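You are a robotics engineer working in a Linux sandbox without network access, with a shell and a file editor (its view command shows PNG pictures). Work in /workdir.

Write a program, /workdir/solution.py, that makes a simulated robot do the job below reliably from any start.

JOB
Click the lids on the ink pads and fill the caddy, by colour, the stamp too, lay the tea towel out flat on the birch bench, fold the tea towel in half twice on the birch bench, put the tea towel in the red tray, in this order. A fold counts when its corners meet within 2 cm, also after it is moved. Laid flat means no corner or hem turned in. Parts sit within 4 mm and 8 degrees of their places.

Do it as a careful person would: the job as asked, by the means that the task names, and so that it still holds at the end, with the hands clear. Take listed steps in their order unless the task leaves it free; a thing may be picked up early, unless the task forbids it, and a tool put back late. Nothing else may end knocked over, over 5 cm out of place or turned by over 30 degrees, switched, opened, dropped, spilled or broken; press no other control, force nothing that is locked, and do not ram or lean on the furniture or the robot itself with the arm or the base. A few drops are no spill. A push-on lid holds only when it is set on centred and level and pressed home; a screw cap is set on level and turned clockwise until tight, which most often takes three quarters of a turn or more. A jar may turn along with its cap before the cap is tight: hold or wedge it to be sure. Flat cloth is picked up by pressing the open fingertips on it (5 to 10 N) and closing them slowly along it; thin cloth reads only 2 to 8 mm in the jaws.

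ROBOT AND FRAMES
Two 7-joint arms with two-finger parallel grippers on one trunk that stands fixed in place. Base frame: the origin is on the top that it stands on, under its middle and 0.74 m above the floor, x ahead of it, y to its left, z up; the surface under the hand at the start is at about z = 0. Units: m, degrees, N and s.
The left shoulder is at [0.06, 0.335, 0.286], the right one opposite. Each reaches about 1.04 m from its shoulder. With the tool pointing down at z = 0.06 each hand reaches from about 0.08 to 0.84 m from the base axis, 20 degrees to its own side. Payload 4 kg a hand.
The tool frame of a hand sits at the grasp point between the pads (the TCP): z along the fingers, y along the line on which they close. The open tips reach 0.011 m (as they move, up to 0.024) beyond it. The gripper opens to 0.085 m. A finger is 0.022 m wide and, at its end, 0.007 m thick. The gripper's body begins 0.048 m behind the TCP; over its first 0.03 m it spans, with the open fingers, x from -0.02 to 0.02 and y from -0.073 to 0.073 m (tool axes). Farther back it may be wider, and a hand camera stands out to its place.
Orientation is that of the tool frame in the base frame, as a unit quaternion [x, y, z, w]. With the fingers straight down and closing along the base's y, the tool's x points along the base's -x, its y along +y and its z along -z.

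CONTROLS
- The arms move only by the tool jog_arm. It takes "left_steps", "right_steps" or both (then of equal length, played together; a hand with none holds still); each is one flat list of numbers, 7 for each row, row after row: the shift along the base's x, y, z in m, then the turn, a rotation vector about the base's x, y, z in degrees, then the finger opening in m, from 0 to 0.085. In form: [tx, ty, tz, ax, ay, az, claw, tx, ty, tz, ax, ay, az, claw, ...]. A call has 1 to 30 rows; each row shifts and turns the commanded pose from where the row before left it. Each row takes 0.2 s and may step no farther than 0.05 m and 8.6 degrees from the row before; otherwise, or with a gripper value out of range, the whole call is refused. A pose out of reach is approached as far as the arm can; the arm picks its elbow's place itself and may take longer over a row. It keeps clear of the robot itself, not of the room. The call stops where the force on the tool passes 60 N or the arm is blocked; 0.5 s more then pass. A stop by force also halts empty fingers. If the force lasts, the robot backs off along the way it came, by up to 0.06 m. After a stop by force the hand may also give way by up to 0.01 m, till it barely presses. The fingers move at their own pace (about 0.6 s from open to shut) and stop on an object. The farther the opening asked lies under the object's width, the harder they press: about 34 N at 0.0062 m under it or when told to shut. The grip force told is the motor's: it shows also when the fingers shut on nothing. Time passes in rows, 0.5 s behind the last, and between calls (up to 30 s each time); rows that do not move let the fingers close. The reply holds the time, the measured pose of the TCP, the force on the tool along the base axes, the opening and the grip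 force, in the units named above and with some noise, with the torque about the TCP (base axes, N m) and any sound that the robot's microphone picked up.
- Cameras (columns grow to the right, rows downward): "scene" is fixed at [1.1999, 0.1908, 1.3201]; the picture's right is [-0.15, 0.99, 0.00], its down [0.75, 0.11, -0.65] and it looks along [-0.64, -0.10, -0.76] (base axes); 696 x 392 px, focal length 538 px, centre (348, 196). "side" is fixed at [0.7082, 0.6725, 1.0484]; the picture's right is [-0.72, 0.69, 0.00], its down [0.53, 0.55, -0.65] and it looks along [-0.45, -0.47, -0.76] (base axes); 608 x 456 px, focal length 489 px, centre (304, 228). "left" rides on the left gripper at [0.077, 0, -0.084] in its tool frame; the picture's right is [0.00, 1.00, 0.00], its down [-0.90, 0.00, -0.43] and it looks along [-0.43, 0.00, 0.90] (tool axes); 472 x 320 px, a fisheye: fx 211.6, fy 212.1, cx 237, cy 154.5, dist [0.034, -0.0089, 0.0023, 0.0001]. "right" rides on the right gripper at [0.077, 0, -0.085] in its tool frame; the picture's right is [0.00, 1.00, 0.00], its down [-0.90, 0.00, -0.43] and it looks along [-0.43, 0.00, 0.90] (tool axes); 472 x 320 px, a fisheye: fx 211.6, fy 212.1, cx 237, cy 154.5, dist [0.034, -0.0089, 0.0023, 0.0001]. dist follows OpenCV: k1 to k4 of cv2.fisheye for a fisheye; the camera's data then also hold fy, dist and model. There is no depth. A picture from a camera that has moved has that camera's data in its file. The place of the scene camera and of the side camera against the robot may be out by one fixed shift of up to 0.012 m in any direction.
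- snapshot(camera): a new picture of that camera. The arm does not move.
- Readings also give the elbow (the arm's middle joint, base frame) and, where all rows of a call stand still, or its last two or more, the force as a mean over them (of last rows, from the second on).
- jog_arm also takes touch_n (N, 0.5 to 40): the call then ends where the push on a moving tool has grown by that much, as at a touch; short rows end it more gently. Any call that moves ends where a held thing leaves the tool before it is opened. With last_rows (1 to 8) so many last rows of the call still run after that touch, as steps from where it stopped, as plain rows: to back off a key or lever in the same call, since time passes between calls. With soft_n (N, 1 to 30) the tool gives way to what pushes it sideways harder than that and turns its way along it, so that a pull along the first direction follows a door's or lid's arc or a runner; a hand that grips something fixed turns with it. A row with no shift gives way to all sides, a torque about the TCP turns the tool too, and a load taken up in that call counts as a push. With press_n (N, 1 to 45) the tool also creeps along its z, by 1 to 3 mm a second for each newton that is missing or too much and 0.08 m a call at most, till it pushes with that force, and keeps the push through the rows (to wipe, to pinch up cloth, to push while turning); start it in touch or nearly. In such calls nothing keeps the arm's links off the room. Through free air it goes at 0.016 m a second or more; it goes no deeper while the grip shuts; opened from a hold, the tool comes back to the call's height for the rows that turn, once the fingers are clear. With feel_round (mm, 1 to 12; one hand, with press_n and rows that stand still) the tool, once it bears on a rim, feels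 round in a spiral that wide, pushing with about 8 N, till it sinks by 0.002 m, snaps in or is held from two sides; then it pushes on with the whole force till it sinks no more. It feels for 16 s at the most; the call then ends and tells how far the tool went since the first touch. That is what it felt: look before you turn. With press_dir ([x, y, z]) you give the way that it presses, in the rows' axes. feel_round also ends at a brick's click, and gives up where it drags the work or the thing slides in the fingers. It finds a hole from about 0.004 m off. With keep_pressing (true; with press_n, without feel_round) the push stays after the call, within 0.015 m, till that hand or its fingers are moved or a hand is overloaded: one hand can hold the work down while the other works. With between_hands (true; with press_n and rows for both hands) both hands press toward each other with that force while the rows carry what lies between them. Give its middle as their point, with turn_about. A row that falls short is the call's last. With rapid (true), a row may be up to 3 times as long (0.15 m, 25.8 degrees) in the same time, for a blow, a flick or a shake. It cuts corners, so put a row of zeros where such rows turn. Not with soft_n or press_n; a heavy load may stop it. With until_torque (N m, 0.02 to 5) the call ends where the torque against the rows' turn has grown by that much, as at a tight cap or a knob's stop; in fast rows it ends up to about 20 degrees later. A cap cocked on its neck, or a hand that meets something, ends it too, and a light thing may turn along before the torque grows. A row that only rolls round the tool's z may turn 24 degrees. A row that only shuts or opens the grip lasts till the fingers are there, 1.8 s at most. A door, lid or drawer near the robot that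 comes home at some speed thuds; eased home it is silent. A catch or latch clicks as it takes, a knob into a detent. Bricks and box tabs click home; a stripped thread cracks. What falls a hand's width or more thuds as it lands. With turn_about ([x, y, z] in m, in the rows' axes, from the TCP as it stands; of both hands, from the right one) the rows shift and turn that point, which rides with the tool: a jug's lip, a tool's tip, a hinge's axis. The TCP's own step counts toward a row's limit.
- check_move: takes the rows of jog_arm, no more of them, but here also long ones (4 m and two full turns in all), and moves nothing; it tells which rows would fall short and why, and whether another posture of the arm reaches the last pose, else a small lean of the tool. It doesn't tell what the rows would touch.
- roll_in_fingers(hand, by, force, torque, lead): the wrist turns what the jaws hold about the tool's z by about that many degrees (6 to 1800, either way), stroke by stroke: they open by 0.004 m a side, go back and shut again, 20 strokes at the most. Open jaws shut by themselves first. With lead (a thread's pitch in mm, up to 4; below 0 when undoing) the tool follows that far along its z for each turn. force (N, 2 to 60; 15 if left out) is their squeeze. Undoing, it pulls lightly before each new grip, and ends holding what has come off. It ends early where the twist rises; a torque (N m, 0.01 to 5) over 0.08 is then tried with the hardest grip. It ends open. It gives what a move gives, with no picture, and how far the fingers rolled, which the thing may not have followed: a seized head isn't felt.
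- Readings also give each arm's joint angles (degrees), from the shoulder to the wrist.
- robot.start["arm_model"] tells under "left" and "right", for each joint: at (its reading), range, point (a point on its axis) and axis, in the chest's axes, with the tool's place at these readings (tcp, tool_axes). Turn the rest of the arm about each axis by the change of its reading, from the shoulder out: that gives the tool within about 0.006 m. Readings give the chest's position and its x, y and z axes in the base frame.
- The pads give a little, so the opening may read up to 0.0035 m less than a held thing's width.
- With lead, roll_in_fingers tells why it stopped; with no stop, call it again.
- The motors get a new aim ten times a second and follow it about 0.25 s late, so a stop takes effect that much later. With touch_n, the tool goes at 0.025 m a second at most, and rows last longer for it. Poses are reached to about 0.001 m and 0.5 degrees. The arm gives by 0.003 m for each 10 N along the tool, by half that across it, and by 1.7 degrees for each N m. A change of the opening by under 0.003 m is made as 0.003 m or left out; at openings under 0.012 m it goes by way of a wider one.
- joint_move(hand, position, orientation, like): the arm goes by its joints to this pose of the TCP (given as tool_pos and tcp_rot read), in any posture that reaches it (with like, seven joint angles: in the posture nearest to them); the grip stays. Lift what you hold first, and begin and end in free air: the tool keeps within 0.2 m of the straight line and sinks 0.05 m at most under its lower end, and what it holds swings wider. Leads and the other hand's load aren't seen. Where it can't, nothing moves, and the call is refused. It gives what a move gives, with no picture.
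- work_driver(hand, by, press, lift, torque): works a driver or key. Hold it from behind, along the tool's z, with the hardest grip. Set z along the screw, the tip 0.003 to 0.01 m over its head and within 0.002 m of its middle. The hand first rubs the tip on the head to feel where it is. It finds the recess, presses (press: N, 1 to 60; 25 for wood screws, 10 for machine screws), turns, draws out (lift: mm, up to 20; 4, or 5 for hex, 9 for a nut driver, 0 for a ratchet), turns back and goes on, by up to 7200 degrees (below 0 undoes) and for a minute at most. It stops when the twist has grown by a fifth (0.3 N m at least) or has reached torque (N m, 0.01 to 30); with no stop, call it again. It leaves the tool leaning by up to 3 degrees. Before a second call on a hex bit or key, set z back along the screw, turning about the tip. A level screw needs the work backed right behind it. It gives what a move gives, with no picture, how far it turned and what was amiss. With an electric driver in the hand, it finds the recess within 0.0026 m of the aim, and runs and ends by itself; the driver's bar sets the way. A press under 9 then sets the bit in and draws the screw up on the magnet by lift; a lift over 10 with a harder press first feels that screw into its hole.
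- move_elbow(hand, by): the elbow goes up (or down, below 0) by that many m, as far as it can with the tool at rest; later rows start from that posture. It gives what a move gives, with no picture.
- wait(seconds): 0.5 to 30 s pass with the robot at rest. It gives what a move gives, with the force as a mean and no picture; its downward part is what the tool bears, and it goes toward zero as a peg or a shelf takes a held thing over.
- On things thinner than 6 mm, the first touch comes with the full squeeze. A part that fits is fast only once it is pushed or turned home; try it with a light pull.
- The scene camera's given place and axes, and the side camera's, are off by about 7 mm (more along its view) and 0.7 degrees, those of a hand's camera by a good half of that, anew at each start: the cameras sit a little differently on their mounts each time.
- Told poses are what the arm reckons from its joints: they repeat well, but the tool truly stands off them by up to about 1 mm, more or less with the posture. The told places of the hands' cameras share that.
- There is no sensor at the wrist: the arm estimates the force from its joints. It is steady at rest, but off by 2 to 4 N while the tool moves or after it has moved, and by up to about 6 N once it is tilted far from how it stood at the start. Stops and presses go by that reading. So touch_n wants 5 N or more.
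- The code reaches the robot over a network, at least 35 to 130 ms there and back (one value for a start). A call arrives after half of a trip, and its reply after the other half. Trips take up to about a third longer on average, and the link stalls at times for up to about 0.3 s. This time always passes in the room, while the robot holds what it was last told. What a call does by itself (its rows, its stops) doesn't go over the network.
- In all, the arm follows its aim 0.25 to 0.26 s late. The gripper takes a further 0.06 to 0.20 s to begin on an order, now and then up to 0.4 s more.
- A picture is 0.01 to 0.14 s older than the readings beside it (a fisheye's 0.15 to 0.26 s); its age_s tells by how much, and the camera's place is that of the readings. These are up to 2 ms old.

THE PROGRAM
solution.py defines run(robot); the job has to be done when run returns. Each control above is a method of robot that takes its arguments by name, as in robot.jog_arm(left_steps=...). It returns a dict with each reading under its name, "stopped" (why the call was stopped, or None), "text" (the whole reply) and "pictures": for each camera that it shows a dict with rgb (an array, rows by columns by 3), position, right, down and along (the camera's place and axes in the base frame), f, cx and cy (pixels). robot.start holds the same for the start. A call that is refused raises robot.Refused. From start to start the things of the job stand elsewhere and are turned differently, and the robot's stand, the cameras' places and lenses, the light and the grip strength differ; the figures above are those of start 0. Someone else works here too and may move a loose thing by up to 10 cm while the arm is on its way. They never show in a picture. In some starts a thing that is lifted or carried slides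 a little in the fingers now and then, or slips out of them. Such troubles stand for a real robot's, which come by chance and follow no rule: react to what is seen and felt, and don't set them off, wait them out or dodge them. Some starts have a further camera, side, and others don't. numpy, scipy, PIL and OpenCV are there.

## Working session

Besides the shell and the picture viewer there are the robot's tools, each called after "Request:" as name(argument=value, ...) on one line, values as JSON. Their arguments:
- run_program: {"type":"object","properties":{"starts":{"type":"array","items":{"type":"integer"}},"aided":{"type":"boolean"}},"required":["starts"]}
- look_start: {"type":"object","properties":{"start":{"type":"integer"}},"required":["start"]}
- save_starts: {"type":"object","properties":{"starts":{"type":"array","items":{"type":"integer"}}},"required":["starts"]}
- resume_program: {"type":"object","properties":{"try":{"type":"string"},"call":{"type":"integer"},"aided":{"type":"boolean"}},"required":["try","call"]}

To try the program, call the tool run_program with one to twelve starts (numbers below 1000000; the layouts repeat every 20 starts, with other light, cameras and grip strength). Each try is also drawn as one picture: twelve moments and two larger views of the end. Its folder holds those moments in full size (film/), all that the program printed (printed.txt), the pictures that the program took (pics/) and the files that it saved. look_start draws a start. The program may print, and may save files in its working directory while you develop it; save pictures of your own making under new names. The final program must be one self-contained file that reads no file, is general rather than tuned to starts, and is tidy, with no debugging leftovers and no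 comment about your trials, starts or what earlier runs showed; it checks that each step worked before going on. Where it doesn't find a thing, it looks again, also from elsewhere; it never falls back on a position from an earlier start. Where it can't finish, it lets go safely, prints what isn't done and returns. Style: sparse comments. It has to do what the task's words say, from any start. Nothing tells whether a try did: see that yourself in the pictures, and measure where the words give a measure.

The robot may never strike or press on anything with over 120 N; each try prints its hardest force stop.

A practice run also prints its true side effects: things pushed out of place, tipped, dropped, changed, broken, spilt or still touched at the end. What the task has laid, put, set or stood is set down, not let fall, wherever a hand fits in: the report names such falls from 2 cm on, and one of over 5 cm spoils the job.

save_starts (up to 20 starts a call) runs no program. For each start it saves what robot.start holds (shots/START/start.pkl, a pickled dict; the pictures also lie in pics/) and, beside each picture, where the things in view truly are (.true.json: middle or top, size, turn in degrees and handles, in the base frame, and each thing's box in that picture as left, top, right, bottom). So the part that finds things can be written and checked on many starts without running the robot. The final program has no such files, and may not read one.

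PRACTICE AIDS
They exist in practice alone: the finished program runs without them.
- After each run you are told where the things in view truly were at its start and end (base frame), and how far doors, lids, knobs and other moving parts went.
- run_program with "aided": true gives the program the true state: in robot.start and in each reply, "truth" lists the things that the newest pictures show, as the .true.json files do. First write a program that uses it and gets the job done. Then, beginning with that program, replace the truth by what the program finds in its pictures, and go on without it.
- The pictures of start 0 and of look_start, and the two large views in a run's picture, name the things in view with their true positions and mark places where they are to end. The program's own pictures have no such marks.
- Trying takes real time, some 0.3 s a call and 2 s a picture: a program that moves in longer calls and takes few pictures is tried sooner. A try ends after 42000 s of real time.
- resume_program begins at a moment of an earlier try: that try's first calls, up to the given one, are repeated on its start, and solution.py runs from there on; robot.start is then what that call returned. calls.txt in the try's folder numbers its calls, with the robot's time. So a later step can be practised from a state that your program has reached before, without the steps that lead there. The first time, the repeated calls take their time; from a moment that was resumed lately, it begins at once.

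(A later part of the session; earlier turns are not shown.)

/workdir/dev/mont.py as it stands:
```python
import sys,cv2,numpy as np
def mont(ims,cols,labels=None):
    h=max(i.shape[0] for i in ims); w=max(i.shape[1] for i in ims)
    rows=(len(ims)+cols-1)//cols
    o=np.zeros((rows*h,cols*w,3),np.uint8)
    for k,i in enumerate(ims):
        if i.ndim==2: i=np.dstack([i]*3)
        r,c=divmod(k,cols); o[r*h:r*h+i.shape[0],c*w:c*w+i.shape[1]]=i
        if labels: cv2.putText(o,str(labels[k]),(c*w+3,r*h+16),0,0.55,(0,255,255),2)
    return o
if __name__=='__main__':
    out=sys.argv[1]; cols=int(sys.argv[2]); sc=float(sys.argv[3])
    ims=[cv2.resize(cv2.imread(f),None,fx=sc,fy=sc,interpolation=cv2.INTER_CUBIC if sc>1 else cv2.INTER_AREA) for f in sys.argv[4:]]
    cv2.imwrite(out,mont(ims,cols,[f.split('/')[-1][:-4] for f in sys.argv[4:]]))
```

```bash
cd /workdir && cat src/b_sight.py src/c_bench.py
```

```text
# ---------------------------------------------------------------- seeing the round parts

COLOURS = ("red", "green", "blue", "orange")
BOARD_TOP = 0.006
CADDY_TOP = 0.02
WELL_DEPTH = 0.008
SHAPES = {  # radius and height of each ring, mm
    "pad": [(18, 0), (18, 19.5), (14.5, 20), (14.5, 25.5), (11.5, 28.5)],
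    "lid": [(18.1, 0), (18.3, 12.5), (16, 13.8), (9, 15.2), (2, 16)],
    "capped": [(18, 0), (18.3, 32.5), (16, 33.8), (9, 35.2), (2, 36)],
    "stamp": [(18, 0), (18, 13), (8, 16), (8, 28), (12.1, 36), (12.1, 46), (8, 50)],
    "well": [(19.1, 0)],
}


def chroma(rgb, blur=0.8):
    """Log ratios red/green and green/blue."""
    return -np.diff(np.log(cv2.GaussianBlur(rgb, (0, 0), blur) + 4.0), axis=-1)


def sample(image, pixels):
    pixels = np.float32(pixels)
    return cv2.remap(np.float32(image), pixels[..., 0], pixels[..., 1], cv2.INTER_LINEAR)


def disc(radius):
    return cv2.getStructuringElement(cv2.MORPH_ELLIPSE, (2 * radius + 1,) * 2)


def opened(mask, radius):
    return cv2.morphologyEx(np.uint8(mask), cv2.MORPH_OPEN, disc(radius)) > 0


def closed(mask, radius):
    return cv2.morphologyEx(np.uint8(mask), cv2.MORPH_CLOSE, disc(radius)) > 0


def grown(mask, radius):
    return cv2.dilate(np.uint8(mask), disc(radius)) > 0


def outlines(mask):
    return [c[:, 0] for c in cv2.findContours(np.uint8(mask), cv2.RETR_EXTERNAL, cv2.CHAIN_APPROX_NONE)[0]]


def wood_tone(view):
    """The commonest chroma on the bench in front of the robot."""
    spots = np.dstack(np.meshgrid(np.arange(0.15, 0.5, 0.004), np.arange(-0.5, 0.5, 0.004), 0.0))
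    pixels = view.project(spots)
    tones = sample(chroma(view.rgb, 1.5), pixels)[sample(view.clear, pixels) > 0.99]
    seeds = tones[::len(tones) // 200 + 1]
    near = np.linalg.norm(tones - seeds[:, None], axis=-1) < 0.045
    return np.median(tones[near[np.argmax(near.sum(1))]], axis=0)


def paints(rgb, wood):
    a, b = np.moveaxis(chroma(rgb) - wood, -1, 0)
    red = (a > 0.2) & (b < 0.25 * a - 0.22)
    orange = ~red & ((a > 0.19 + 0.42 * np.maximum(b, 0)) | (a > 0.1) & (b > 0.2 + 0.8 * a))
    return {"red": red, "orange": orange,
            "green": (a < -0.42) & (b > -0.15),
            "blue": (a < -0.22) & (b < -0.45),
            "plain": ~red & ~orange & (a - 0.45 * b > 0.04),
            "board": (a < -0.185) & (a > -0.4) & (b < -0.03) & (b > -0.33)}


class Part:
    """A turned thing; its pose is the middle of its foot and its tilt vector in radians."""

    def __init__(self, kind, colour, foot, tilt=(0.0, 0.0)):
        self.kind, self.colour = kind, colour
        self.pose = np.r_[foot, tilt].astype(float)
        self.rings = np.array(SHAPES[kind], float) / 1000
        self.height = self.rings[-1, 1]
        self.sunk = 0.0
        self.score = 0.0

    @property
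    def foot(self):
        return self.pose[:3]

    @property
    def xy(self):
        return self.pose[:2]

    @property
    def tilt(self):
        return np.degrees(at(self.pose[3:], 0.0))

    @property
    def middle(self):
        return self.place(UP * self.height / 2)

    def place(self, points):
        return self.foot + points @ cv2.Rodrigues(at(self.pose[3:], 0.0))[0].T

    def silhouette(self, view):
        """Own points that lie on the outline in this view, and their normals in the picture."""
        spokes = np.c_[heading(np.arange(0, 360, 10)).T, np.zeros(36)]
        points = np.concatenate([spokes * r + UP * z for r, z in self.rings if z >= self.sunk])
        eye = turned(-self.tilt).apply(view.pos - self.foot)
        levels = np.union1d(self.rings[:, 1], np.arange(0, self.height, 0.002))
        along = (levels - eye[2]) / (points[:, 2:] - eye[2])
        crossing = np.linalg.norm(eye[:2] + along[..., None] * (points[:, None, :2] - eye[:2]), axis=-1)
        points = points[np.all(crossing > np.interp(levels, *self.rings.T[::-1]) - 1e-4, axis=1)]
        pixels = view.project(self.place(points))
        tangent = view.project(self.place(points + 0.01 * np.cross(UP, points))) - pixels
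        normals = tangent[:, ::-1] * [-1, 1]
        return points, normals / np.maximum(np.linalg.norm(normals, axis=1, keepdims=True), 1e-9)


def edges_along(view, pixels, normals, span, shade=0.1):
    """Where the colour outside has half given way along the normals; which are found, and which in view."""
    steps = np.arange(span + 2, -span - 2.1, -0.5)
    spots = pixels[:, None] + normals[:, None] * steps[:, None]
    beside = normals[:, None, ::-1] * [-1, 1]
    colours = np.mean([sample(view.rgb, spots + k * beside) for k in (-1, 0, 1)], axis=0)
    colours = np.log(ndimage.gaussian_filter1d(colours, 1.0, axis=1, mode="nearest") + 10)
    change = colours - colours[:, :3].mean(1, keepdims=True)
    change -= (1 - shade) * change.mean(-1, keepdims=True)
    change = np.linalg.norm(change, axis=-1)
    level = 0.5 * np.minimum(change.max(1), 0.6)
    first = np.maximum(np.argmax(change > level[:, None], axis=1), 1)
    inner, outer = (change[np.arange(len(first)), first - k] for k in (0, 1))
    offset = steps[first] + 0.5 * (inner - level) / np.maximum(inner - outer, 1e-6)
    visible = np.all(sample(view.clear, spots) > 0.99, axis=1)
    return offset, visible & (level > 0.03) & (np.abs(offset) < span), visible


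def solve(misfit, start, scale):
    """A few robust Gauss-Newton steps."""
    x = np.array(start, float)
    for _ in range(3):
        r = misfit(x)
        slope = np.array([misfit(x + d) - r for d in np.eye(len(x)) * 1e-6]).T / 1e-6
        step, weight = 0 * x, np.ones(len(r))
        for _ in range(8):
            step = np.linalg.solve(slope.T * weight @ slope + np.eye(len(x)), -slope.T * weight @ r)
            weight = 1 / (1 + ((r + slope @ step) / scale) ** 2)
        x += step
    return x, misfit(x)


def fit(views, parts, free, spans=(5, 3, 2), mount=None):
    """Pull the parts' outlines onto the edges in the views; with a mount, correct that too."""
    for span in spans:
        marks, visible, poses = [], np.zeros(len(parts)), [p.pose.copy() for p in parts]
        for (i, part), view in itertools.product(enumerate(parts), views):
            points, normals = part.silhouette(view)
            pixels = view.project(part.place(points))
            shade = 1.0 if part.kind == "well" else 0.4 if part.sunk else 0.1
            offset, good, seen = edges_along(view, pixels, normals, span, shade)
            marks.append((i, view, points[good], normals[good], (pixels + normals * offset[:, None])[good]))
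            visible[i] += seen.sum()

        def misfit(x):
            for k, part in enumerate(parts):
                part.pose[:free] = x[k * free:(k + 1) * free]
            for view in views if mount is not None else ():
                view.remount(x[-6:])
            gaps = [np.sum((v.project(parts[k].place(p)) - q) * n, 1) for k, v, p, n, q in marks]
            return np.concatenate(gaps + [(p.pose - q) * [200, 200, 200, 4, 4] for p, q in zip(parts, poses)])

        start = np.concatenate([p.pose[:free] for p in parts] + ([] if mount is None else [mount]))
        x, rest = solve(misfit, start, 0.25 * span)
        mount = None if mount is None else x[-6:]
    owner = np.concatenate([np.full(len(m[2]), m[0]) for m in marks])
    for i, part in enumerate(parts):
        part.score = float(np.sum(np.exp(-(rest[:len(owner)][owner == i] / 0.9) ** 2)) / max(visible[i], 20))
    return mount


def blobs(view, wood, colours):
    """Colour and middle pixel of each patch about as large as an ink pad."""
    found, masks = [], paints(view.rgb, wood)
    for colour in colours:
        for line in outlines(closed(opened(masks[colour], 1), 1)):
            hull = cv2.moments(cv2.convexHull(line))
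            if hull["m00"] < 40 or not view.clear[line[:, 1], line[:, 0]].all() or line[:, 1].min() == 0:
                continue
            middle = np.array([hull["m10"], hull["m01"]]) / hull["m00"]
            radius = 0.018 * view.f[0] / norm(view.on_plane(middle, 0.017) - view.pos)
            if 0.4 < hull["m00"] / (np.pi * radius ** 2) < 2.6 and cv2.contourArea(line) > 0.5 * hull["m00"]:
                found.append((colour, middle))
    return found


def sightings(views, wood, colours, centre, apart):
    """Patches near the centre, grouped across the views: colour, place, [(view, pixel)]."""
    groups = []
    for view in views:
        for colour, pixel in blobs(view, wood, colours):
            spot = view.on_plane(pixel, 0.03 if colour == "plain" else 0.017)
            if norm(spot[:2] - centre) > 0.36:
                continue
            near = [g for g in groups if g[0] == colour and norm(g[1] - spot) < apart and g[2][-1][0] is not view]
            if near:
                near[0][2].append((view, pixel))
            else:
                groups.append((colour, spot, [(view, pixel)]))
    return groups


def rough_mount(views, wood, centre):
    groups = [g for g in sightings(views, wood, COLOURS, centre, 0.025) if len(g[2]) > 2]
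    if len(groups) < 4:
        raise Trouble("too few ink pads in view to check the camera")

    def misfit(x):
        for view in views:
            view.remount(x[-6:])
        gaps = [view.project(x[3 * k:3 * k + 3]) - pixel for k, g in enumerate(groups) for view, pixel in g[2]]
        return np.r_[np.ravel(gaps), x[-6:] * 100]

    return solve(misfit, np.r_[np.ravel([g[1] for g in groups]), np.zeros(6)], 1.0)[0][-6:]


def resting_poses(board, xy):
    """The foot heights and tilts that a part can have there: on the board, beside it or on its edge."""
    depth, across = float(board.depth(xy)), board.axes[np.argmin(board.margins(xy))]
    outward = across * np.sign((xy - board.centre) @ across)
    leaning = (0.005, np.radians(16.0) * np.cross(UP, at(outward, 0.0))[:2])
    return [(BOARD_TOP, (0, 0))] * (depth > -0.008) + [(0.0, (0, 0))] * (depth < -0.012) + [leaning] * (-0.026 < depth < 0.008)


def find_parts(views, wood, board, wells=None):
    """Pads, lids and the stamp, and the wells that are empty."""
    found = []
    for well in wells or ():
        empty = Part("well", well.colour, well.foot)
        full = Part("stamp" if well.colour == "plain" else "capped", well.colour, well.foot - UP * WELL_DEPTH)
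        full.sunk = WELL_DEPTH
        fit(views, [empty, full], 2, (3,))
        found.append(max(empty, full, key=lambda p: p.score))
        found[-1].score += 0.15
    for colour, spot, seen in sightings(views, wood, COLOURS + ("plain",), board.centre, 0.018):
        view, pixel = min(seen, key=lambda s: s[0].rays(s[1])[2])
        for kind in ["stamp"] if colour == "plain" else ["pad", "lid", "capped"] + ["well"] * (wells is None):
            half = SHAPES[kind][-1][1] / 2000
            poses = [(CADDY_TOP, (0, 0))] if kind == "well" else resting_poses(board, view.on_plane(pixel, half + 0.005)[:2])
            for (z, tilt), free in [(p, 2) for p in poses] + [(poses[0], 5)] * (kind != "well"):
                part = Part(kind, colour, np.zeros(3), tilt)
                part.pose[:3] = at(view.on_plane(pixel, z + half) - part.middle, z)
                fit(views, [part], 2, (5,))
                fit(views, [part], free, (4, 3, 2)[free == 2:])
                part.score -= 0.2 * (free == 5)
                if norm(part.xy - spot[:2]) < 0.03 and -0.004 < part.foot[2] < 0.035:
                    found.append(part)
    parts = []
    for part in sorted(found, key=lambda p: -p.score):
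        if part.score > 0.42 and all(norm(part.middle[:2] - p.middle[:2]) > 0.025 for p in parts):
            parts.append(part)
    return parts


# ---------------------------------------------------------------- the bench

TRAY_RIM = 0.035
QUADRANTS = np.array([[1, 1], [1, -1], [-1, -1], [-1, 1]])  # far left, far right, near right, near left


class Plan:
    """A top view at one height; rows run along x, columns along y."""

    def __init__(self, view, centre, half, z=0.0, step=0.002):
        self.origin, self.step = np.subtract(centre, half), step
        self.xy = self.origin + step * np.dstack(np.indices(np.int32(np.broadcast_to(half, 2) * 2 / step)))
        pixels = view.project(np.dstack([self.xy, np.full(self.xy.shape[:2], z)]))
        self.rgb = sample(view.rgb, pixels)
        self.clear = sample(view.clear, pixels) > 0.99

    def largest(self, mask, least):
        """The outline of the largest patch, if it has that area."""
        line = max(outlines(mask), key=cv2.contourArea, default=None)
        if line is not None and cv2.contourArea(line) * self.step ** 2 > least:
            return self.origin + self.step * line[:, ::-1]
        return None


class Box:
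    """The smallest rectangle round some points; its first axis is the one nearer to x."""

    def __init__(self, points):
        angle = wrap(cv2.minAreaRect(np.float32(points * 1000))[2], 90.0)
        self.axes = np.array([heading(angle), heading(angle + 90)])
        own = points @ self.axes.T
        self.half = np.ptp(own, axis=0) / 2
        self.centre = (own.min(0) + self.half) @ self.axes

    def margins(self, xy):
        return self.half - np.abs((xy - self.centre) @ self.axes.T)

    def depth(self, xy):
        """How far inside; negative outside."""
        return self.margins(xy).min(-1)

    def corners(self, margin=0.0):
        return self.centre + QUADRANTS * (self.half + margin) @ self.axes


class Bench:
    """Where the large things stand, and how the wood looks to each camera."""

    def __init__(self, arms):
        self.arms = arms
        self.board = self.caddy = self.tray = self.edge = None
        for x, y, z in ((0.33, 0.22, 0.42), (0.3, 0.38, 0.48), (0.38, 0.3, 0.34)):
            arms.go({h: [(np.array([x, SIDE[h] * y, z]), down(SIDE[h] * 10))] for h in HANDS})
            views = {h: arms.look(h) for h in HANDS}
            self.wood = {h: wood_tone(views[h]) for h in HANDS}
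            for h in HANDS:
                self.see_board(h, views[h])
                self.see_tray(OTHER[h], views[OTHER[h]])
                self.see_edge(h, views[h])
            if self.board and self.tray and self.edge:
                break

    def see_board(self, hand, view):
        plan = Plan(view, (0.34, 0.0), (0.21, 0.65), BOARD_TOP)
        mask = opened(paints(plan.rgb, self.wood[hand])["board"] & plan.clear, 1)
        mask = opened(ndimage.binary_fill_holes(mask) & closed(mask, 11), 5)
        line = plan.largest(grown(mask, 1), 0.015)
        if line is not None:
            self.board = Box(line)

    def see_tray(self, hand, view):
        plan = Plan(view, (0.36, 0.0), (0.3, 0.7), TRAY_RIM)
        a, b = np.moveaxis(chroma(plan.rgb) - self.wood[hand], -1, 0)
        mask = opened((a > 0.1) & (a - b > 0.33) & (b < 0.1) & plan.clear, 3)
        line = plan.largest(mask, 0.05)
        if line is not None:
            self.tray = Box(line)
        return line is not None

    def see_edge(self, hand, view):
        plan = Plan(view, (0.55, 0.0), (0.2, 0.2))
        a, b = np.moveaxis(chroma(plan.rgb) - self.wood[hand], -1, 0)
        wood = (np.abs(a) < 0.08) & (np.abs(b) < 0.09) & plan.clear
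        share = wood.sum(1) / np.maximum(plan.clear.sum(1), 20)
        ends = np.flatnonzero((share[:-1] > 0.4) & (share[1:] <= 0.4))
        if len(ends):
            self.edge = plan.xy[ends[-1] - 3, 0, 0]

    def obstacles(self):
        """The corners and the height of each."""
        things = [(self.board, 0.004, BOARD_TOP), (self.caddy, 0.044, 0.04), (self.tray, 0.006, TRAY_RIM)]
        return [(box.corners(margin), top) for box, margin, top in things if box]

    def lane(self):
        """The least and the greatest y of the bare stretch in the middle."""
        sides = [corners[:, 1] for corners, _ in self.obstacles()]
        return (max([y.max() for y in sides if y.mean() < 0], default=-0.3),
                min([y.min() for y in sides if y.mean() > 0], default=0.3))

    def park(self, hand):
        self.arms.go({hand: [(np.array([0.36, SIDE[hand] * 0.56, 0.28]), down(SIDE[hand] * 90))]})
```

```bash
cd /workdir && cat src/d_ink.py; for f in exp/dbg.py exp/dbg_ink.py exp/dbg_towel.py exp/res.py exp/r_t1.py exp/r_f1.py exp/r_ink.py dev/l.sh dev/tl.sh; do echo "## $f"; cat $f; done
```

```text
# ---------------------------------------------------------------- lids, pads and stamp

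LID_SEAT = 0.02             # a lid's rim above the foot of its pad
CARRY_HEIGHT = 0.064        # of the lowest point, clear of the stamp
GRIPS = {"lid": (0.037, 0.0025), "pad": (0.036, 0.007), "capped": (0.037, 0.013), "stamp": (0.025, 0.025)}


class InkJob:
    def __init__(self, arms, bench):
        if bench.board is None:
            raise Trouble("the ink board is not in sight")
        self.arms, self.bench = arms, bench
        self.hand = "left" if bench.board.centre[1] > 0 else "right"
        self.parts, self.wells, self.filled = [], [], set()
        self.surveys = 0
        self.held = None

    # Looking

    def pictures(self, hand, stations):
        """stations: the camera ahead of and inward of the board's middle, its height, yaw and lean."""
        views = []
        self.arms.claw[hand] = OPEN
        for ahead, inward, height, yaw, lean in stations:
            xy = self.bench.board.centre + [ahead, -SIDE[self.hand] * inward]
            self.arms.go({hand: [lens_pose(xy, height, down(SIDE[hand] * yaw, lean))]}, settle=1)
            views.append(self.arms.look(hand))
        return views

    def calibrate(self):
        """Find how each hand camera sits on its mount, from several views of the parts."""
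        tours = {OTHER[self.hand]: [(-0.065, 0.1, 0.3, 0, 10), (-0.015, 0.04, 0.23, 90, 30),
                                    (0.065, 0.09, 0.24, 180, 5), (0.005, 0.12, 0.19, 225, -10)],
                 self.hand: [(-0.055, 0.1, 0.24, 90, -5), (0.075, 0.0, 0.25, 190, -5),
                             (0.035, -0.04, 0.21, 45, 20), (-0.055, 0.0, 0.34, 20, 10)]}
        for hand, stations in tours.items():
            self.bench.park(OTHER[hand])
            views, wood = self.pictures(hand, stations), self.bench.wood[hand]
            mount = rough_mount(views, wood, self.bench.board.centre)
            self.bench.see_board(hand, max(views, key=lambda v: v.pos[2]))
            found = find_parts(views, wood, self.bench.board)
            level = [p for p in found if p.kind != "well" and self.bench.board.depth(p.xy) > 0.007]
            level += self.wells_among(found)
            for part in level:
                part.pose[2:] = CADDY_TOP if part.kind == "well" else BOARD_TOP, 0, 0
            self.arms.mount[hand] = fit(views, level, 2, (3, 2), mount) if len(level) > 4 else mount
        self.wells = self.wells_among(found)

    def wells_among(self, parts):
        wells = [p for p in parts if p.kind == "well" and self.bench.board.margins(p.xy).max() > 0
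                 and self.bench.board.depth(p.xy) > -0.13 and abs(p.foot[2] - CADDY_TOP) < 0.012]
        return list({w.colour: w for w in reversed(wells)}.values())

    def find_wells(self):
        middle = np.mean([w.xy for w in self.wells] or [self.bench.board.centre], axis=0)
        ahead, inward = (middle - self.bench.board.centre) * [1, -SIDE[self.hand]]
        for height in (0.24, 0.28, 0.21):
            views = self.pictures(self.hand, [(ahead + 0.04, inward + s, height, 25, 25) for s in (-0.04, 0.04)])
            wells = self.wells_among(find_parts(views, self.bench.wood[self.hand], self.bench.board))
            if len(wells) < len(COLOURS):
                continue
            plan = Plan(views[0], np.mean([w.xy for w in wells], axis=0), 0.1, CADDY_TOP, 0.001)
            radius = np.hypot(*(np.indices((51, 51)) - 25))
            outer, inner = np.abs(radius - 21.5) < 1.5, np.abs(radius - 16.5) < 1.5
            rims = cv2.filter2D(np.log(plan.rgb.mean(-1) + 10), -1, outer / outer.sum() - inner / inner.sum())
            rims[grown(~plan.clear, 25)] = 0
            apart = np.min([np.linalg.norm(plan.xy - w.xy, axis=-1) for w in wells], axis=0)
            rims[(apart < 0.045) | (Box(np.array([w.xy for w in wells])).depth(plan.xy) < -0.02)] = 0
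            wells.append(Part("well", "plain", at(plan.xy.reshape(-1, 2)[np.argmax(rims)], CADDY_TOP)))
            for well in wells:
                well.pose[2] = CADDY_TOP
            fit(views, wells, 2)
            if wells[-1].score > 0.4:
                self.wells = wells
                self.bench.caddy = Box(np.array([w.xy for w in wells]))
                return
        raise Trouble("the caddy's five wells were not found")

    def survey(self):
        """Find all loose parts anew, each time from somewhere a little else."""
        self.surveys += 1
        dx, dy = min(0.01 * self.surveys, 0.07) * heading(137.0 * self.surveys)
        views = self.pictures(self.hand, [(x + dx, y + dy, z, yaw, lean) for x, y, z, yaw, lean in (
            (-0.12, 0.0, 0.27, 25, 20), (-0.03, 0.09, 0.28, 80, 5), (0.08, -0.04, 0.28, 80, 15), (-0.02, -0.09, 0.26, 30, 0))])
        found = find_parts(views, self.bench.wood[self.hand], self.bench.board, self.wells)
        self.filled |= {p.colour for p in found if p.sunk}
        self.parts = [p for p in found if p.kind != "well"
                      and all(norm(p.xy - w.xy) > 0.015 for w in self.wells if w.colour in self.filled)]
        for colour in COLOURS:
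            own = [p for p in self.parts if p.colour == colour]
            if colour in self.filled or sorted(p.kind for p in own) not in (["lid", "pad"], ["capped"]):
                for part in own[:3]:
                    self.inspect(part)
        self.filled -= {p.colour for p in self.parts if p.kind != "lid" and p.score > 0.55}

    def inspect(self, part):
        """Tell a doubtful part by its height, from two slanting views."""
        ahead, inward = (part.xy - self.bench.board.centre) * [1, -SIDE[self.hand]]
        views = self.pictures(self.hand, [(ahead - 0.03, inward + s, 0.19, 0, 15) for s in (-0.13, 0.13)])
        found = find_parts(views, self.bench.wood[self.hand], self.bench.board, self.wells)
        self.parts.remove(part)
        self.parts += [p for p in found if p.colour == part.colour and norm(p.xy - part.xy) < 0.02
                       and p.kind != "well" and not p.sunk]

    def on_edge(self, part):
        return -0.021 < self.bench.board.depth(part.xy) < 0.007

    def the(self, kind, colour):
        return next((p for p in self.parts if (p.kind, p.colour) == (kind, colour)), None)

    def check(self, part, rotation):
        """Hover beside the part and take its place once more."""
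        z = CARRY_HEIGHT + (TIP if self.held is None else -rotation.apply(self.held[1])[2])
        lens, sight = rotation.apply(LENS), rotation.apply([-0.25, 0.0, 1.0])
        aside = lens + sight * (part.foot[2] + part.height - z - lens[2]) / sight[2]
        self.arms.go({self.hand: [(at(part.xy - aside[:2], z), rotation)]}, settle=1)
        view, before = self.arms.look(self.hand), part.xy.copy()
        fit([view], [part], 2, (7, 4, 2))
        top = view.project(part.place(np.array([[[x, y, part.height] for x in (-0.01, 0, 0.01) for y in (-0.01, 0, 0.01)]])))
        tinted = part.colour == "plain" or sample(paints(view.rgb, self.bench.wood[self.hand])[part.colour], top).mean() > 0.1
        if part.score < 0.3 or norm(part.xy - before) > 0.007 or not tinted:
            raise Trouble(f"the {part.colour} {part.kind} is not where it was")
        return view

    # Handling

    def room(self, xy, yaw, width, skip):
        """Free space round the open fingers."""
        frame = np.array([heading(yaw), heading(yaw + 90)])
        others = [(p.xy, 0.02) for p in self.parts if p not in skip]
        outside = all(norm(w.xy - xy) > 0.03 for w in self.wells)
        others += [(w.xy, 0.032 if outside else 0.02) for w in self.wells if norm(w.xy - xy) > 0.03]
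        return min(norm(np.maximum(np.abs(frame @ (p - xy)) - [0.012, width / 2 + 0.018], 0)) - r for p, r in others)

    def best_turn(self, part, foot, lean, skip, along=None):
        """The handiest orientation with this lean for the part standing at foot, or None."""
        options = []
        for yaw in range(-180, 180, 10):
            rotation = down(yaw, lean)
            if reachable(self.hand, *tip_pose(foot, foot[2] + 0.01, rotation)):
                cost = abs(wrap(yaw - SIDE[self.hand] * 30)) / 90 - 400 * min(self.room(foot[:2], yaw, GRIPS[part.kind][0], skip), 0.01)
                options.append((cost + (0 if along is None else 3 * abs(heading(yaw) @ along)), yaw))
        return down(min(options)[1], lean) if options else None

    def turns(self, part, foot, skip=()):
        board = self.bench.board
        along = board.axes[np.argmax(board.margins(part.xy))] if self.on_edge(part) else None
        for lean in (0, 10, 20, 28):
            take = self.best_turn(part, part.foot, lean, [part], along)
            give = self.best_turn(part, foot, lean, [part, *skip])
            if take is not None and give is not None:
                return take, give
        raise Trouble(f"the {part.colour} {part.kind} is out of reach")

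    def pick(self, part, rotation):
        arms, hand = self.arms, self.hand
        width, height = GRIPS[part.kind]
        arms.claw[hand] = width + 0.016
        self.check(part, rotation)
        ground = BOARD_TOP if self.on_edge(part) else part.foot[2]
        foot = at(part.place(UP * (height + 0.005)), ground)
        position, _ = tip_pose(foot, ground + height - 0.001 + 0.011 * norm(rotation.apply(UP)[:2]), rotation)
        arms.follow({hand: [(at(position, arms.aim[hand][0][2]), rotation), (position + UP * 0.025, None)]}, settle=1)
        if arms.move(hand, position, rotation, touch_n=9, speed=0.025)["stopped"] or norm(arms.pos(hand) - position) > 0.003:
            raise Trouble(f"the fingers did not get round the {part.colour} {part.kind}")
        arms.grip(hand, width - 0.009, hold=1)
        if abs(arms.gap(hand) - width + 0.001) > 0.004:
            arms.grip(hand, width + 0.016)
            raise Trouble(f"the {part.colour} {part.kind} is not in the fingers")
        offset = arms.rot(hand).inv().apply(foot - arms.pos(hand)) * [1, 0, 1]
        self.held = part, offset
        arms.shift(hand, UP * (CARRY_HEIGHT - ground), speed=0.15)
        self.still_held()

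    def still_held(self):
        part = self.held[0]
        if self.arms.gap(self.hand) < GRIPS[part.kind][0] - 0.006:
            self.held = None
            raise Trouble(f"the {part.colour} {part.kind} slipped out of the fingers")

    def held_foot(self):
        return self.arms.pos(self.hand) + self.arms.rot(self.hand).apply(self.held[1])

    def check_hold(self, view):
        self.still_held()
        part = Part(self.held[0].kind, self.held[0].colour, self.held_foot())
        fit([view], [part], 2, (9, 5, 3))
        if norm(part.foot - self.held_foot()) > (0.003 if part.score > 0.62 else 0.006):
            raise Trouble(f"the {part.colour} {part.kind} slid in the fingers")

    def lower(self, foot, rotation, slow):
        """Bring the held part down on foot, the last stretch by touch; tells how far above it stopped."""
        arms, hand = self.arms, self.hand
        position = foot - rotation.apply(self.held[1])
        arms.go({hand: [(at(position, arms.aim[hand][0][2]), rotation)]})
        arms.move(hand, position + UP * slow, rotation, speed=0.1, settle=1)
        self.still_held()
        arms.move(hand, position - UP * 0.0015, rotation, touch_n=7, speed=0.01)
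        return self.held_foot()[2] - foot[2]

    def press(self, force, rows=4, **options):
        still = [np.r_[np.zeros(6), self.arms.claw[self.hand]]] * rows
        return self.arms.rows({self.hand: still}, press_n=force, press_dir=[0, 0, -1], **options)

    def rise(self):
        position = self.arms.aim[self.hand][0]
        self.arms.move(self.hand, at(position, max(position[2], CARRY_HEIGHT + TIP)), speed=0.15)

    def let_go(self):
        arms, hand = self.arms, self.hand
        if arms.force(hand)[2] > 6:
            arms.shift(hand, UP * 0.0003 * (arms.force(hand)[2] - 3))
        arms.grip(hand, GRIPS[self.held[0].kind][0] + 0.012)
        self.held = None
        self.rise()

    def free_spot(self, part):
        board = self.bench.board
        spots = board.centre + np.dstack(np.meshgrid(*[np.arange(-0.3, 0.3, 0.005)] * 2)).reshape(-1, 2)
        depth = board.depth(spots)
        room = np.min([np.linalg.norm(spots - p.xy, axis=1) for p in self.parts if p is not part]
                      + [np.linalg.norm(spots - w.xy, axis=1) - 0.02 for w in self.wells], axis=0)
        merit = np.minimum(room, 0.065) - 0.05 * np.linalg.norm(spots - part.xy, axis=1) - 0.01 * (depth < 0)
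        merit -= (depth > -0.035) & (depth < 0.022) | (depth < -0.05) | (spots[:, 0] > board.corners()[:, 0].max())
        merit -= np.linalg.norm(spots - SHOULDER[self.hand][:2], axis=1) < 0.28
        best = np.argmax(merit)
        return at(spots[best], BOARD_TOP * (depth[best] > 0))

    def set_level(self, part):
        spot = self.free_spot(part)
        take, give = self.turns(part, spot)
        self.pick(part, take)
        self.lower(spot, give, 0.016)
        self.let_go()
        part.pose[:] = *spot, 0, 0

    def recover(self):
        if self.held is not None:
            part, spot = self.held[0], self.free_spot(self.held[0])
            lean = norm(yaw_and_tilt(self.arms.aim[self.hand][1])[1])
            try:
                self.arms.shift(self.hand, UP * max(0.0, CARRY_HEIGHT - self.held_foot()[2]))
                turn = self.best_turn(part, spot, lean, [part])
                self.lower(spot, self.arms.aim[self.hand][1] if turn is None else turn, 0.02)
                self.let_go()
            except Trouble:
                self.held = None
        self.rise()

    def cap(self, lid, pad):
        arms, hand = self.arms, self.hand
        take, give = self.turns(lid, pad.foot + UP * LID_SEAT, [pad])
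        self.pick(lid, take)
        self.check_hold(self.check(pad, give))
        seat, snaps = pad.foot + UP * LID_SEAT, arms.snaps
        if self.lower(seat, give, 0.012) > 0.005:
            self.press(12, feel_round=4)
        if self.held_foot()[2] - seat[2] > 0.005:
            raise Trouble(f"the {lid.colour} lid did not go over its pad")
        if arms.snaps == snaps:
            self.press(20)
        self.let_go()
        self.parts.remove(lid)
        for force in (30, 45):
            if arms.snaps == snaps:
                arms.claw[hand] = 0.008
                top = tip_pose(seat, seat[2] + lid.height + 0.004, give)
                arms.move(hand, top[0] + UP * 0.02, give)
                arms.move(hand, *top, speed=0.04)
                self.press(force, rows=8)
                self.rise()

    def stow(self, part, well):
        floor = well.foot - UP * WELL_DEPTH
        take, give = self.turns(part, floor)
        self.pick(part, take)
        self.check_hold(self.check(well, give))
        floor = well.foot - UP * WELL_DEPTH
        if self.lower(floor, give, WELL_DEPTH + 0.005) > 0.003:
            self.press(9, feel_round=4)
        if self.held_foot()[2] - floor[2] > 0.003:
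            raise Trouble(f"the {part.colour} {part.kind} did not go into its well")
        self.let_go()
        self.parts.remove(part)
        self.filled.add(well.colour)

    # The job

    def next_steps(self):
        tilted = [(self.set_level, p) for p in self.parts if p is self.the(p.kind, p.colour)
                  and p.colour not in self.filled and (self.on_edge(p) or norm(p.tilt) > 8)]
        pairs = [(self.the("lid", c), self.the("pad", c)) for c in COLOURS if c not in self.filled]
        lids = [(self.cap, lid, pad) for lid, pad in pairs if lid and pad]
        loose = [(self.the("stamp" if w.colour == "plain" else "capped", w.colour), w) for w in self.wells]
        return tilted or lids or [(self.stow, p, w) for p, w in loose if p and w.colour not in self.filled]

    def run(self):
        self.calibrate()
        self.find_wells()
        for _ in range(16):
            self.survey()
            if len(self.filled) == len(self.wells):
                return
            try:
                for step, *things in self.next_steps():
                    step(*things)
            except Trouble as trouble:
                print(f"Trying again: {trouble}.")
                self.recover()
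        raise Trouble("wells still empty: " + ", ".join(w.colour for w in self.wells if w.colour not in self.filled))
## exp/dbg.py

import pickle as _pk, time as _tm
_T0=_tm.time()
def log(*x):
    with np.printoptions(precision=4,suppress=True,linewidth=200), open('log.txt','a') as f: print(*[round(float(v),4) if isinstance(v,(float,np.floating)) else v for v in x],file=f)
def brief(a,h,tag=''):
    log(tag,h,'t',a.now['clock'],'rt %.0f'%(_tm.time()-_T0),a.now[h+'_tool_pos'],'F',a.now[h+'_ft_force'],'gap',a.gap(h),a.now[h+'_grasp_force'],'j',a.now[h+'_joint angles'])
def truth(a,name):
    return [t for t in a.now.get('truth',[]) if t['name']==name]
_N=[0]; _C=[0]
def film(a,tag,cams=('scene',)):
    for c in cams:
        v=a.call('snapshot',camera=c)['pictures'][c]; _N[0]+=1
        cv2.imwrite('f%03d_%s.jpg'%(_N[0],tag),v['rgb'][...,::-1])
    t=truth(a,'tea towel')
    if t: log('  TOWEL',tag,'call',_C[0],(np.array(t[0]['own_corners'])*1000).round().astype(int).tolist(),t[0].get('lies_open'),t[0].get('top_z'),{k:v for k,v in t[0].items() if k not in('name','centre','corners','top_z','own_corners','lies_open')})
    return np.array(t[0]['own_corners']) if t else None
_call=Arms.call
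def _logged(self,name,**args):
    e0=name=='move_elbow' and (self.now[args['hand']+'_elbow'],self.now['clock']); r=_call(self,name,**args); _C[0]+=1
    if e0: log(' elbow',_C[0],args['hand'][0],round(args['by'],3),np.round(e0[0],2),np.round(r[args['hand']+'_elbow'],2),round(r['clock']-e0[1],1))
    if name!='snapshot':
        extra=[l[:170] for l in r['text'].split('\n') if not l.startswith(('left_','right_','chest','clock','taken','left joints allow','right joints allow')) and 'by as much as was asked' not in l]
        if extra: log('   !!',_C[0],r['clock'],name,extra)
    elif args['camera'] in HANDS:
        _pk.dump(dict(self.now,hand=args['camera'],mount=self.mount[args['camera']]),open('v%04d.pkl'%_C[0],'wb'))
    return r
Arms.call=_logged
_track=Arms._track
def _tr(self,hand,rows,lost):
    p=self.aim[hand][0]+np.sum(np.array(rows)[:,:3],0); _track(self,hand,rows,lost); m=self.pos(hand)-p
    if not lost and norm(m)>0.004: log('   miss',_C[0],hand,np.round(m*1000).tolist(),self.force(hand))
Arms._track=_tr
## exp/dbg_ink.py

_print=print
def print(*x,**k): _print(*x,**k) if k else log('PRINT',*x)
def _near(a,xy,names=('round ink pad','ink pad lid','star stamp')):
    return [(t['name'][-3:],(np.round((np.array(t['centre'])[:2]-xy[:2])*1000,1)).tolist(),t['foot_top_z'],t['tilt']) for t in a.now.get('truth',[]) if t['name'] in names and norm(np.array(t['centre'])[:2]-xy[:2])<0.02]
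def _wrap(cls,name,after):
    f=getattr(cls,name)
    def g(self,*x,**k):
        r=None
        try: r=f(self,*x,**k); return r
        finally: after(self,r,*x)
    setattr(cls,name,g)
_fit=fit; _LAST=[]
def fit(views,parts,*x):
    r=_fit(views,parts,*x); _LAST.append(parts[0]); del _LAST[:-5]; return r
_wrap(InkJob,'calibrate',lambda s,r:log('mount',{h:np.round(m,4).tolist() for h,m in s.arms.mount.items()},'board',s.bench.board.centre,s.bench.board.half,'edge',s.bench.edge,'tray',s.bench.tray and (s.bench.tray.centre,s.bench.tray.half),s.bench.wood))
_wrap(InkJob,'find_wells',lambda s,r:log('wells',[(w.colour[0],np.round(w.xy*1000,1).tolist(),round(w.score,2)) for w in s.wells]))
_wrap(InkJob,'survey',lambda s,r:log('SURVEY',_C[0],s.arms.now['clock'],' '.join('%s.%s%s:%.2f'%(p.colour[0],p.kind,'*'*int(s.on_edge(p)),p.score) for p in s.parts),''.join(c[0] for c in s.filled)))
_wrap(InkJob,'inspect',lambda s,r,p:log('INSPECT',p.colour,p.kind,[(q.kind,round(q.score,2)) for q in s.parts if norm(q.xy-p.xy)<0.02]))
_wrap(InkJob,'check',lambda s,r,p,rot:log(' check',p.colour,p.kind,'%.2f'%p.score,_near(s.arms,p.xy)))
_wrap(InkJob,'check_hold',lambda s,r,v:s.held and log('  hold %.2f'%_LAST[-1].score,np.round((_LAST[-1].xy-s.held_foot()[:2])*1000,1),_near(s.arms,s.held_foot())[:1]))
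_wrap(InkJob,'lower',lambda s,r,f,*x:s.held and log('  lower',np.round((s.held_foot()-f)*1000,1),s.arms.force(s.hand),s.arms.gap(s.hand)))
_wrap(InkJob,'press',lambda s,r,f,*x:log('  press',f,s.held_foot() if s.held else s.arms.pos(s.hand),s.arms.force(s.hand)))
## exp/dbg_towel.py

def towel(a,tag):
    t=truth(a,'tea towel')
    log(tag,'c',_C[0],'t',a.now['clock'],*([(np.array(t[0]['own_corners'])*1000).round().astype(int).tolist(),t[0].get('lies_open'),t[0].get('top_z')] if t else []))
_cloth_in=cloth_in; _PL=[]
def cloth_in(plan,*x):
    _PL.append(plan); return _cloth_in(plan,*x)
def _drawn(s,r,bench,views,*x):
    P=_PL[-len(views):]; del _PL[:]
    k=np.argmin([np.linalg.norm(p.xy-v.pos[:2],axis=-1)+~p.clear for p,v in zip(P,views.values())],0)
    im=np.ascontiguousarray(np.choose(k[...,None],[p.rgb for p in P]).astype(np.uint8)[...,::-1])
    if getattr(s,'mask',None) is not None: cv2.drawContours(im,cv2.findContours(np.uint8(s.mask),0,1)[0],-1,(255,0,255))
    for t in truth(bench.arms,'tea towel'):
        for i,c in enumerate(t['own_corners']):
            u=tuple(int(q) for q in ((np.array(c[:2])-P[0].origin)/P[0].step)[::-1]); cv2.circle(im,u,3,(0,0,0)); cv2.putText(im,str(i),(u[0]+5,u[1]),0,0.5,(0,0,0))
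    cv2.imwrite('f%04d_plan.jpg'%_C[0],im); towel(bench.arms,' see')
_wrap(Cloth,'__init__',_drawn)
def scene(a,tag):
    v=a.call('snapshot',camera='scene')['pictures']['scene']; cv2.imwrite('f%04d_%s.jpg'%(_C[0],tag),v['rgb'][-360:,80:613,::-1]); towel(a,' '+tag)
_wrap(TowelJob,'pinch',lambda s,r,g:log(' pinch c',_C[0],[(h[0],np.round(p*1000).tolist(),round(yaw_and_tilt(q)[0]),round(o*1000),s.arms.gap(h)) for h,(p,q,o) in g.items()]))
_wrap(TowelJob,'stretch',lambda s,r,m:(log(' stretch',r,[s.arms.gap(h) for h in HANDS],s.arms.force('left')),))
def wrist(a,tag,hands=HANDS):
    cv2.imwrite('f%04d_%s.jpg'%(_C[0]+1,tag),np.uint8(np.hstack([a.look(h).rgb[:,106:366,::-1] for h in hands])))
def report(c):
    try: log('SHAPE area %.3f'%(c.area/TOWEL.prod()),np.round(c.box.half*2000),[(np.round(p*1000).tolist(),round(m*1000)) for p,m in map(c.corner,QUADRANTS)])
    except Trouble as e: log('SHAPE',e)
    return c
_rel=TowelJob.release
def _release(s,hands,*x):
    if len(hands)==2: log('   tips',[np.round(s.tips(h)*1000).tolist() for h in HANDS])
    _rel(s,hands,*x)
TowelJob.release=_release
def begin(robot):
    a=Arms(robot); b=Bench(a); i=InkJob(a,b); i.calibrate(); i.find_wells(); state(a,b); return a,b,TowelJob(a,b)
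def state(a,b):
    log('STATE',repr(dict(mount={h:m.tolist() for h,m in a.mount.items()},wood={h:m.tolist() for h,m in b.wood.items()},edge=float(b.edge),**{k:getattr(b,k).corners().tolist() for k in('board','caddy','tray')})))
## exp/res.py

def restore(robot,S):
    a=Arms(robot); b=Bench.__new__(Bench); b.arms=a
    a.mount={h:np.array(m) for h,m in S['mount'].items()}; b.wood={h:np.array(m) for h,m in S['wood'].items()}; b.edge=S['edge']
    for k in('board','caddy','tray'): setattr(b,k,Box(np.array(S[k])))
    t=TowelJob(a,b); t.holding={h for h in HANDS if a.claw[h]==0 and a.gap(h)>0.0007}
    log('STATE',repr(S)); _C[0]=CALL
    return a,b,t
## exp/r_t1.py
def run(robot):
    a,b,t=begin(robot)
    try:
        c=report(t.spread()); c=report(t.fold_once(c)); c=report(t.fold_again(c)); t.put_in_tray(c)
        a.go({'right':[t.aside('right')]}); a.go({'left':[lens_pose(b.tray.centre,0.28,down(90,20))]}); wrist(a,'end',['left']); scene(a,'end')
    except Trouble as e: log('TROUBLE',e); scene(a,'trouble')
## exp/r_f1.py
def run(robot):
    a,b,t=restore(robot,STATE)
    try:
        c=Cloth(b,{h:a.look(h) for h in HANDS})
        if c.area>0.1: c=report(t.fold_once(c))
        if c.area>0.055: c=report(t.fold_again(c)); scene(a,'folded')
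        t.put_in_tray(c)
        a.go({'right':[t.aside('right')]}); a.go({'left':[lens_pose(b.tray.centre,0.28,down(150,20))]}); wrist(a,'end',['left']); scene(a,'end')
    except Trouble as e: log('TROUBLE',e); scene(a,'trouble')
## exp/r_ink.py
def run(robot):
    a=Arms(robot); b=Bench(a); InkJob(a,b).run(); b.park('right')
## dev/l.sh
#!/bin/bash
# l.sh cols scale [skip]
cd /workdir; d=$(ls runs | sort -V | tail -1); date +%T; dev/tl.sh $d ${3:-xx}; python3 dev/mont.py tmp/a.png ${1:-3} ${2:-0.8} runs/$d/f*.jpg
## dev/tl.sh
#!/bin/bash
# towel log of a run dir, without the see lines unless $2
cd /workdir; echo "== $1"; grep -vE "^(mount|wells|STATE|SURVEY| check|  hold|  lower|  press|   miss)" runs/$1/log.txt | grep -vE "^ ${2:-see} " | sed 's/, /,/g' | cut -c1-${3:-170}
```

```bash
cd /workdir; for d in runs/018* runs/021*; do echo $d $(ls -lt --time-style=+%H:%M $d | awk 'NR==2{a=$6} END{print $6, a}') $(tail -1 $d/calls.txt | cut -c1-60); done; grep -h "lower \[" runs/02[2-9]*/log.txt runs/03*/log.txt; cat exp/r_b.py; dev/tl.sh 034 xx; dev/tl.sh 033 xx
```

```text
runs/018_start0 00:00 06:36 265 372.9 s snapshot
runs/018_start11 00:00 06:39 297 456.0 s jog_arm
runs/018_start13 00:00 06:36 230 314.4 s jog_arm
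runs/018_start17 00:00 06:35 185 264.1 s jog_arm
runs/021_start1 00:00 07:10 45 76.0 s snapshot
runs/021_start11 00:00 07:31 152 292.8 s snapshot
runs/021_start15 00:00 07:13 47 93.8 s snapshot
  lower [0.4626 0.0538] [ 0.4538 -0.1011] 0.1551
def run(robot):
    a,b,t=restore(robot,STATE)
    try:
        span=t.span()-0.003
        def S(stops,v=0.18): t.sweep([(t.spot(back),z,p) for back,z,p in stops],span,225,-15,speed=v)
        S([(0.1,0.22,0),(0.14,0.44,-10),(-0.045,0.44,-25),(-0.045,0.32,-20)]); scene(a,'hang')
        S([(0.37,0.17,0)]); scene(a,'drag'); S([(0.26,0.18,0)]); scene(a,'r1'); S([(0.16,0.11,-15)]); scene(a,'r2')
        S([(0.14,0.44,-10),(-0.045,0.44,-25),(-0.045,0.2,-20)]); scene(a,'hang')
        S([(0.2,0.12,0),(0.39,0.12,0)]); scene(a,'drag'); S([(0.28,0.21,0)]); scene(a,'r1'); S([(0.15,0.11,-15)]); scene(a,'r2')
    except Trouble as e: log('TROUBLE',e); scene(a,'trouble')
== 034
== 033grep: runs/034/log.txt: No such file or directory
grep: runs/033/log.txt: No such file or directory
```

```bash
cd /workdir && ls runs | tail -12; dev/tl.sh 034_start11 xx; dev/tl.sh 033_start11 xx; dev/tl.sh 032_start11 xx; python3 dev/mont.py tmp/a.png 4 0.7 runs/034_start11/f*.jpg
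```

```text
023_start11
024_start11
025_start11
026_start11
027_start11
028_start11
029_start11
030_start11
031_start11
032_start11
033_start11
034_start11
== 034_start11
 hang c 124 t 242.9 [[608,74,328],[610,70,322],[576,23,-82],[557,-17,-74]] 0.07 0.335
 drag c 126 t 246.7 [[196,75,175],[196,71,168],[452,65,6],[463,38,1]] 0.35 0.187
 r1 c 128 t 248.5 [[306,74,185],[306,70,178],[452,65,6],[463,38,1]] 0.28 0.197
 r2 c 130 t 250.3 [[404,74,117],[406,70,111],[452,65,6],[463,38,1]] 0.26 0.126
 hang c 132 t 256.3 [[608,74,209],[610,71,203],[595,51,-207],[595,11,-215]] 0.07 0.217
 drag c 134 t 259.9 [[174,75,126],[174,71,119],[477,57,1],[484,49,1]] 0.39 0.136
 r1 c 136 t 261.7 [[285,75,215],[285,71,208],[477,58,1],[484,49,1]] 0.27 0.227
 r2 c 138 t 263.7 [[414,75,118],[415,71,112],[477,58,1],[484,49,1]] 0.25 0.126
== 033_start11
 see c 114 t 220.2 [[537,47,2],[529,50,2],[100,52,6],[99,48,2]] 0.5 0.016
 elbow 116 l 0.039 [0.3  0.09 0.53] [0.33 0.17 0.57] 1.8
 elbow 117 r 0.021 [ 0.32 -0.15  0.56] [ 0.33 -0.2   0.58] 1.4
 pinch c 121 [('l',[519.0,36.0],-135,76,0.0043),('r',[520.0,-101.0],135,61,0.0032)]
 stretch 0.1194 [0.0043,0.0032] [-0.8 -2.9 -0.6]
 see c 127 t 249.8 [[404,74,118],[406,70,112],[457,63,7],[469,43,1]] 0.25 0.126
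   tips [[449.0,43.0,14.0],[443.0,-73.0,14.0]]
 see c 133 t 259.2 [[469,56,10],[469,47,5],[458,62,1],[471,39,1]] 0.26 0.036
SHAPE area 0.249 [217. 172.] [([473.0,59.0],9),([454.0,-108.0],0),([252.0,-102.0],2),([253.0,65.0],3)]
 folded c 134 t 259.2 [[469,56,10],[469,47,5],[458,62,1],[471,39,1]] 0.26 0.036
 pinch c 138 [('l',[450.0,43.0],-137,84,0.0035),('r',[443.0,-94.0],133,74,0.0041)]
 stretch 0.1207 [0.0035,0.0041] [-1.2 -1.8 -0.7]
k4 c 141 t 270.7 [[464,51,42],[457,43,36],[464,58,5],[458,38,22]] 0.23 0.066
 elbow 144 l 0.02 [0.37 0.32 0.57] [0.35 0.38 0.59] 1.4
   tips [[445.0,428.0,14.0],[434.0,309.0,14.0]]
 end c 150 t 292.8 [[475,430,12],[472,423,12],[299,275,18],[462,428,5]] 0.22 0.053
== 032_start11
 see c 114 t 220.2 [[537,47,2],[529,50,2],[100,52,6],[99,48,2]] 0.5 0.016
 elbow 116 l 0.039 [0.3  0.09 0.53] [0.33 0.17 0.57] 1.8
 elbow 117 r 0.021 [ 0.32 -0.15  0.57] [ 0.33 -0.19  0.58] 1.4
 pinch c 120 [('l',[519.0,37.0],-135,75,0.0023),('r',[519.0,-102.0],135,64,0.0023)]
 stretch 0.1223 [0.0023,0.0023] [-0.3 -2.4 -0.8]
 hang c 124 t 239.8 [[367,75,455],[366,76,450],[324,14,38],[332,3,33]] 0.07 0.463
 brush c 126 t 244.2 [[236,74,205],[236,75,200],[461,18,5],[471,10,2]] 0.31 0.214
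 hang c 128 t 246.6 [[316,75,455],[316,76,450],[268,11,37],[282,8,33]] 0.07 0.464
 edge_spine c 130 t 252.1 [[196,34,177],[196,35,171],[477,40,1],[477,39,3]] 0.36 0.183
 hang c 132 t 254.6 [[316,74,457],[316,75,451],[302,22,34],[310,17,32]] 0.08 0.463
 edge c 134 t 260.8 [[197,74,177],[196,75,171],[486,50,1],[488,48,2]] 0.37 0.183
 hang c 136 t 263.2 [[317,74,457],[317,75,451],[288,19,34],[296,13,31]] 0.07 0.463
 deep c 139 t 270.9 [[137,74,88],[137,75,82],[494,42,1],[493,40,3]] 0.44 0.094
 hang c 141 t 273.9 [[318,74,457],[317,75,451],[303,22,33],[314,18,31]] 0.07 0.463
 brush_spine c 143 t 278.7 [[236,34,207],[236,34,201],[455,75,1],[465,70,1]] 0.32 0.213
```

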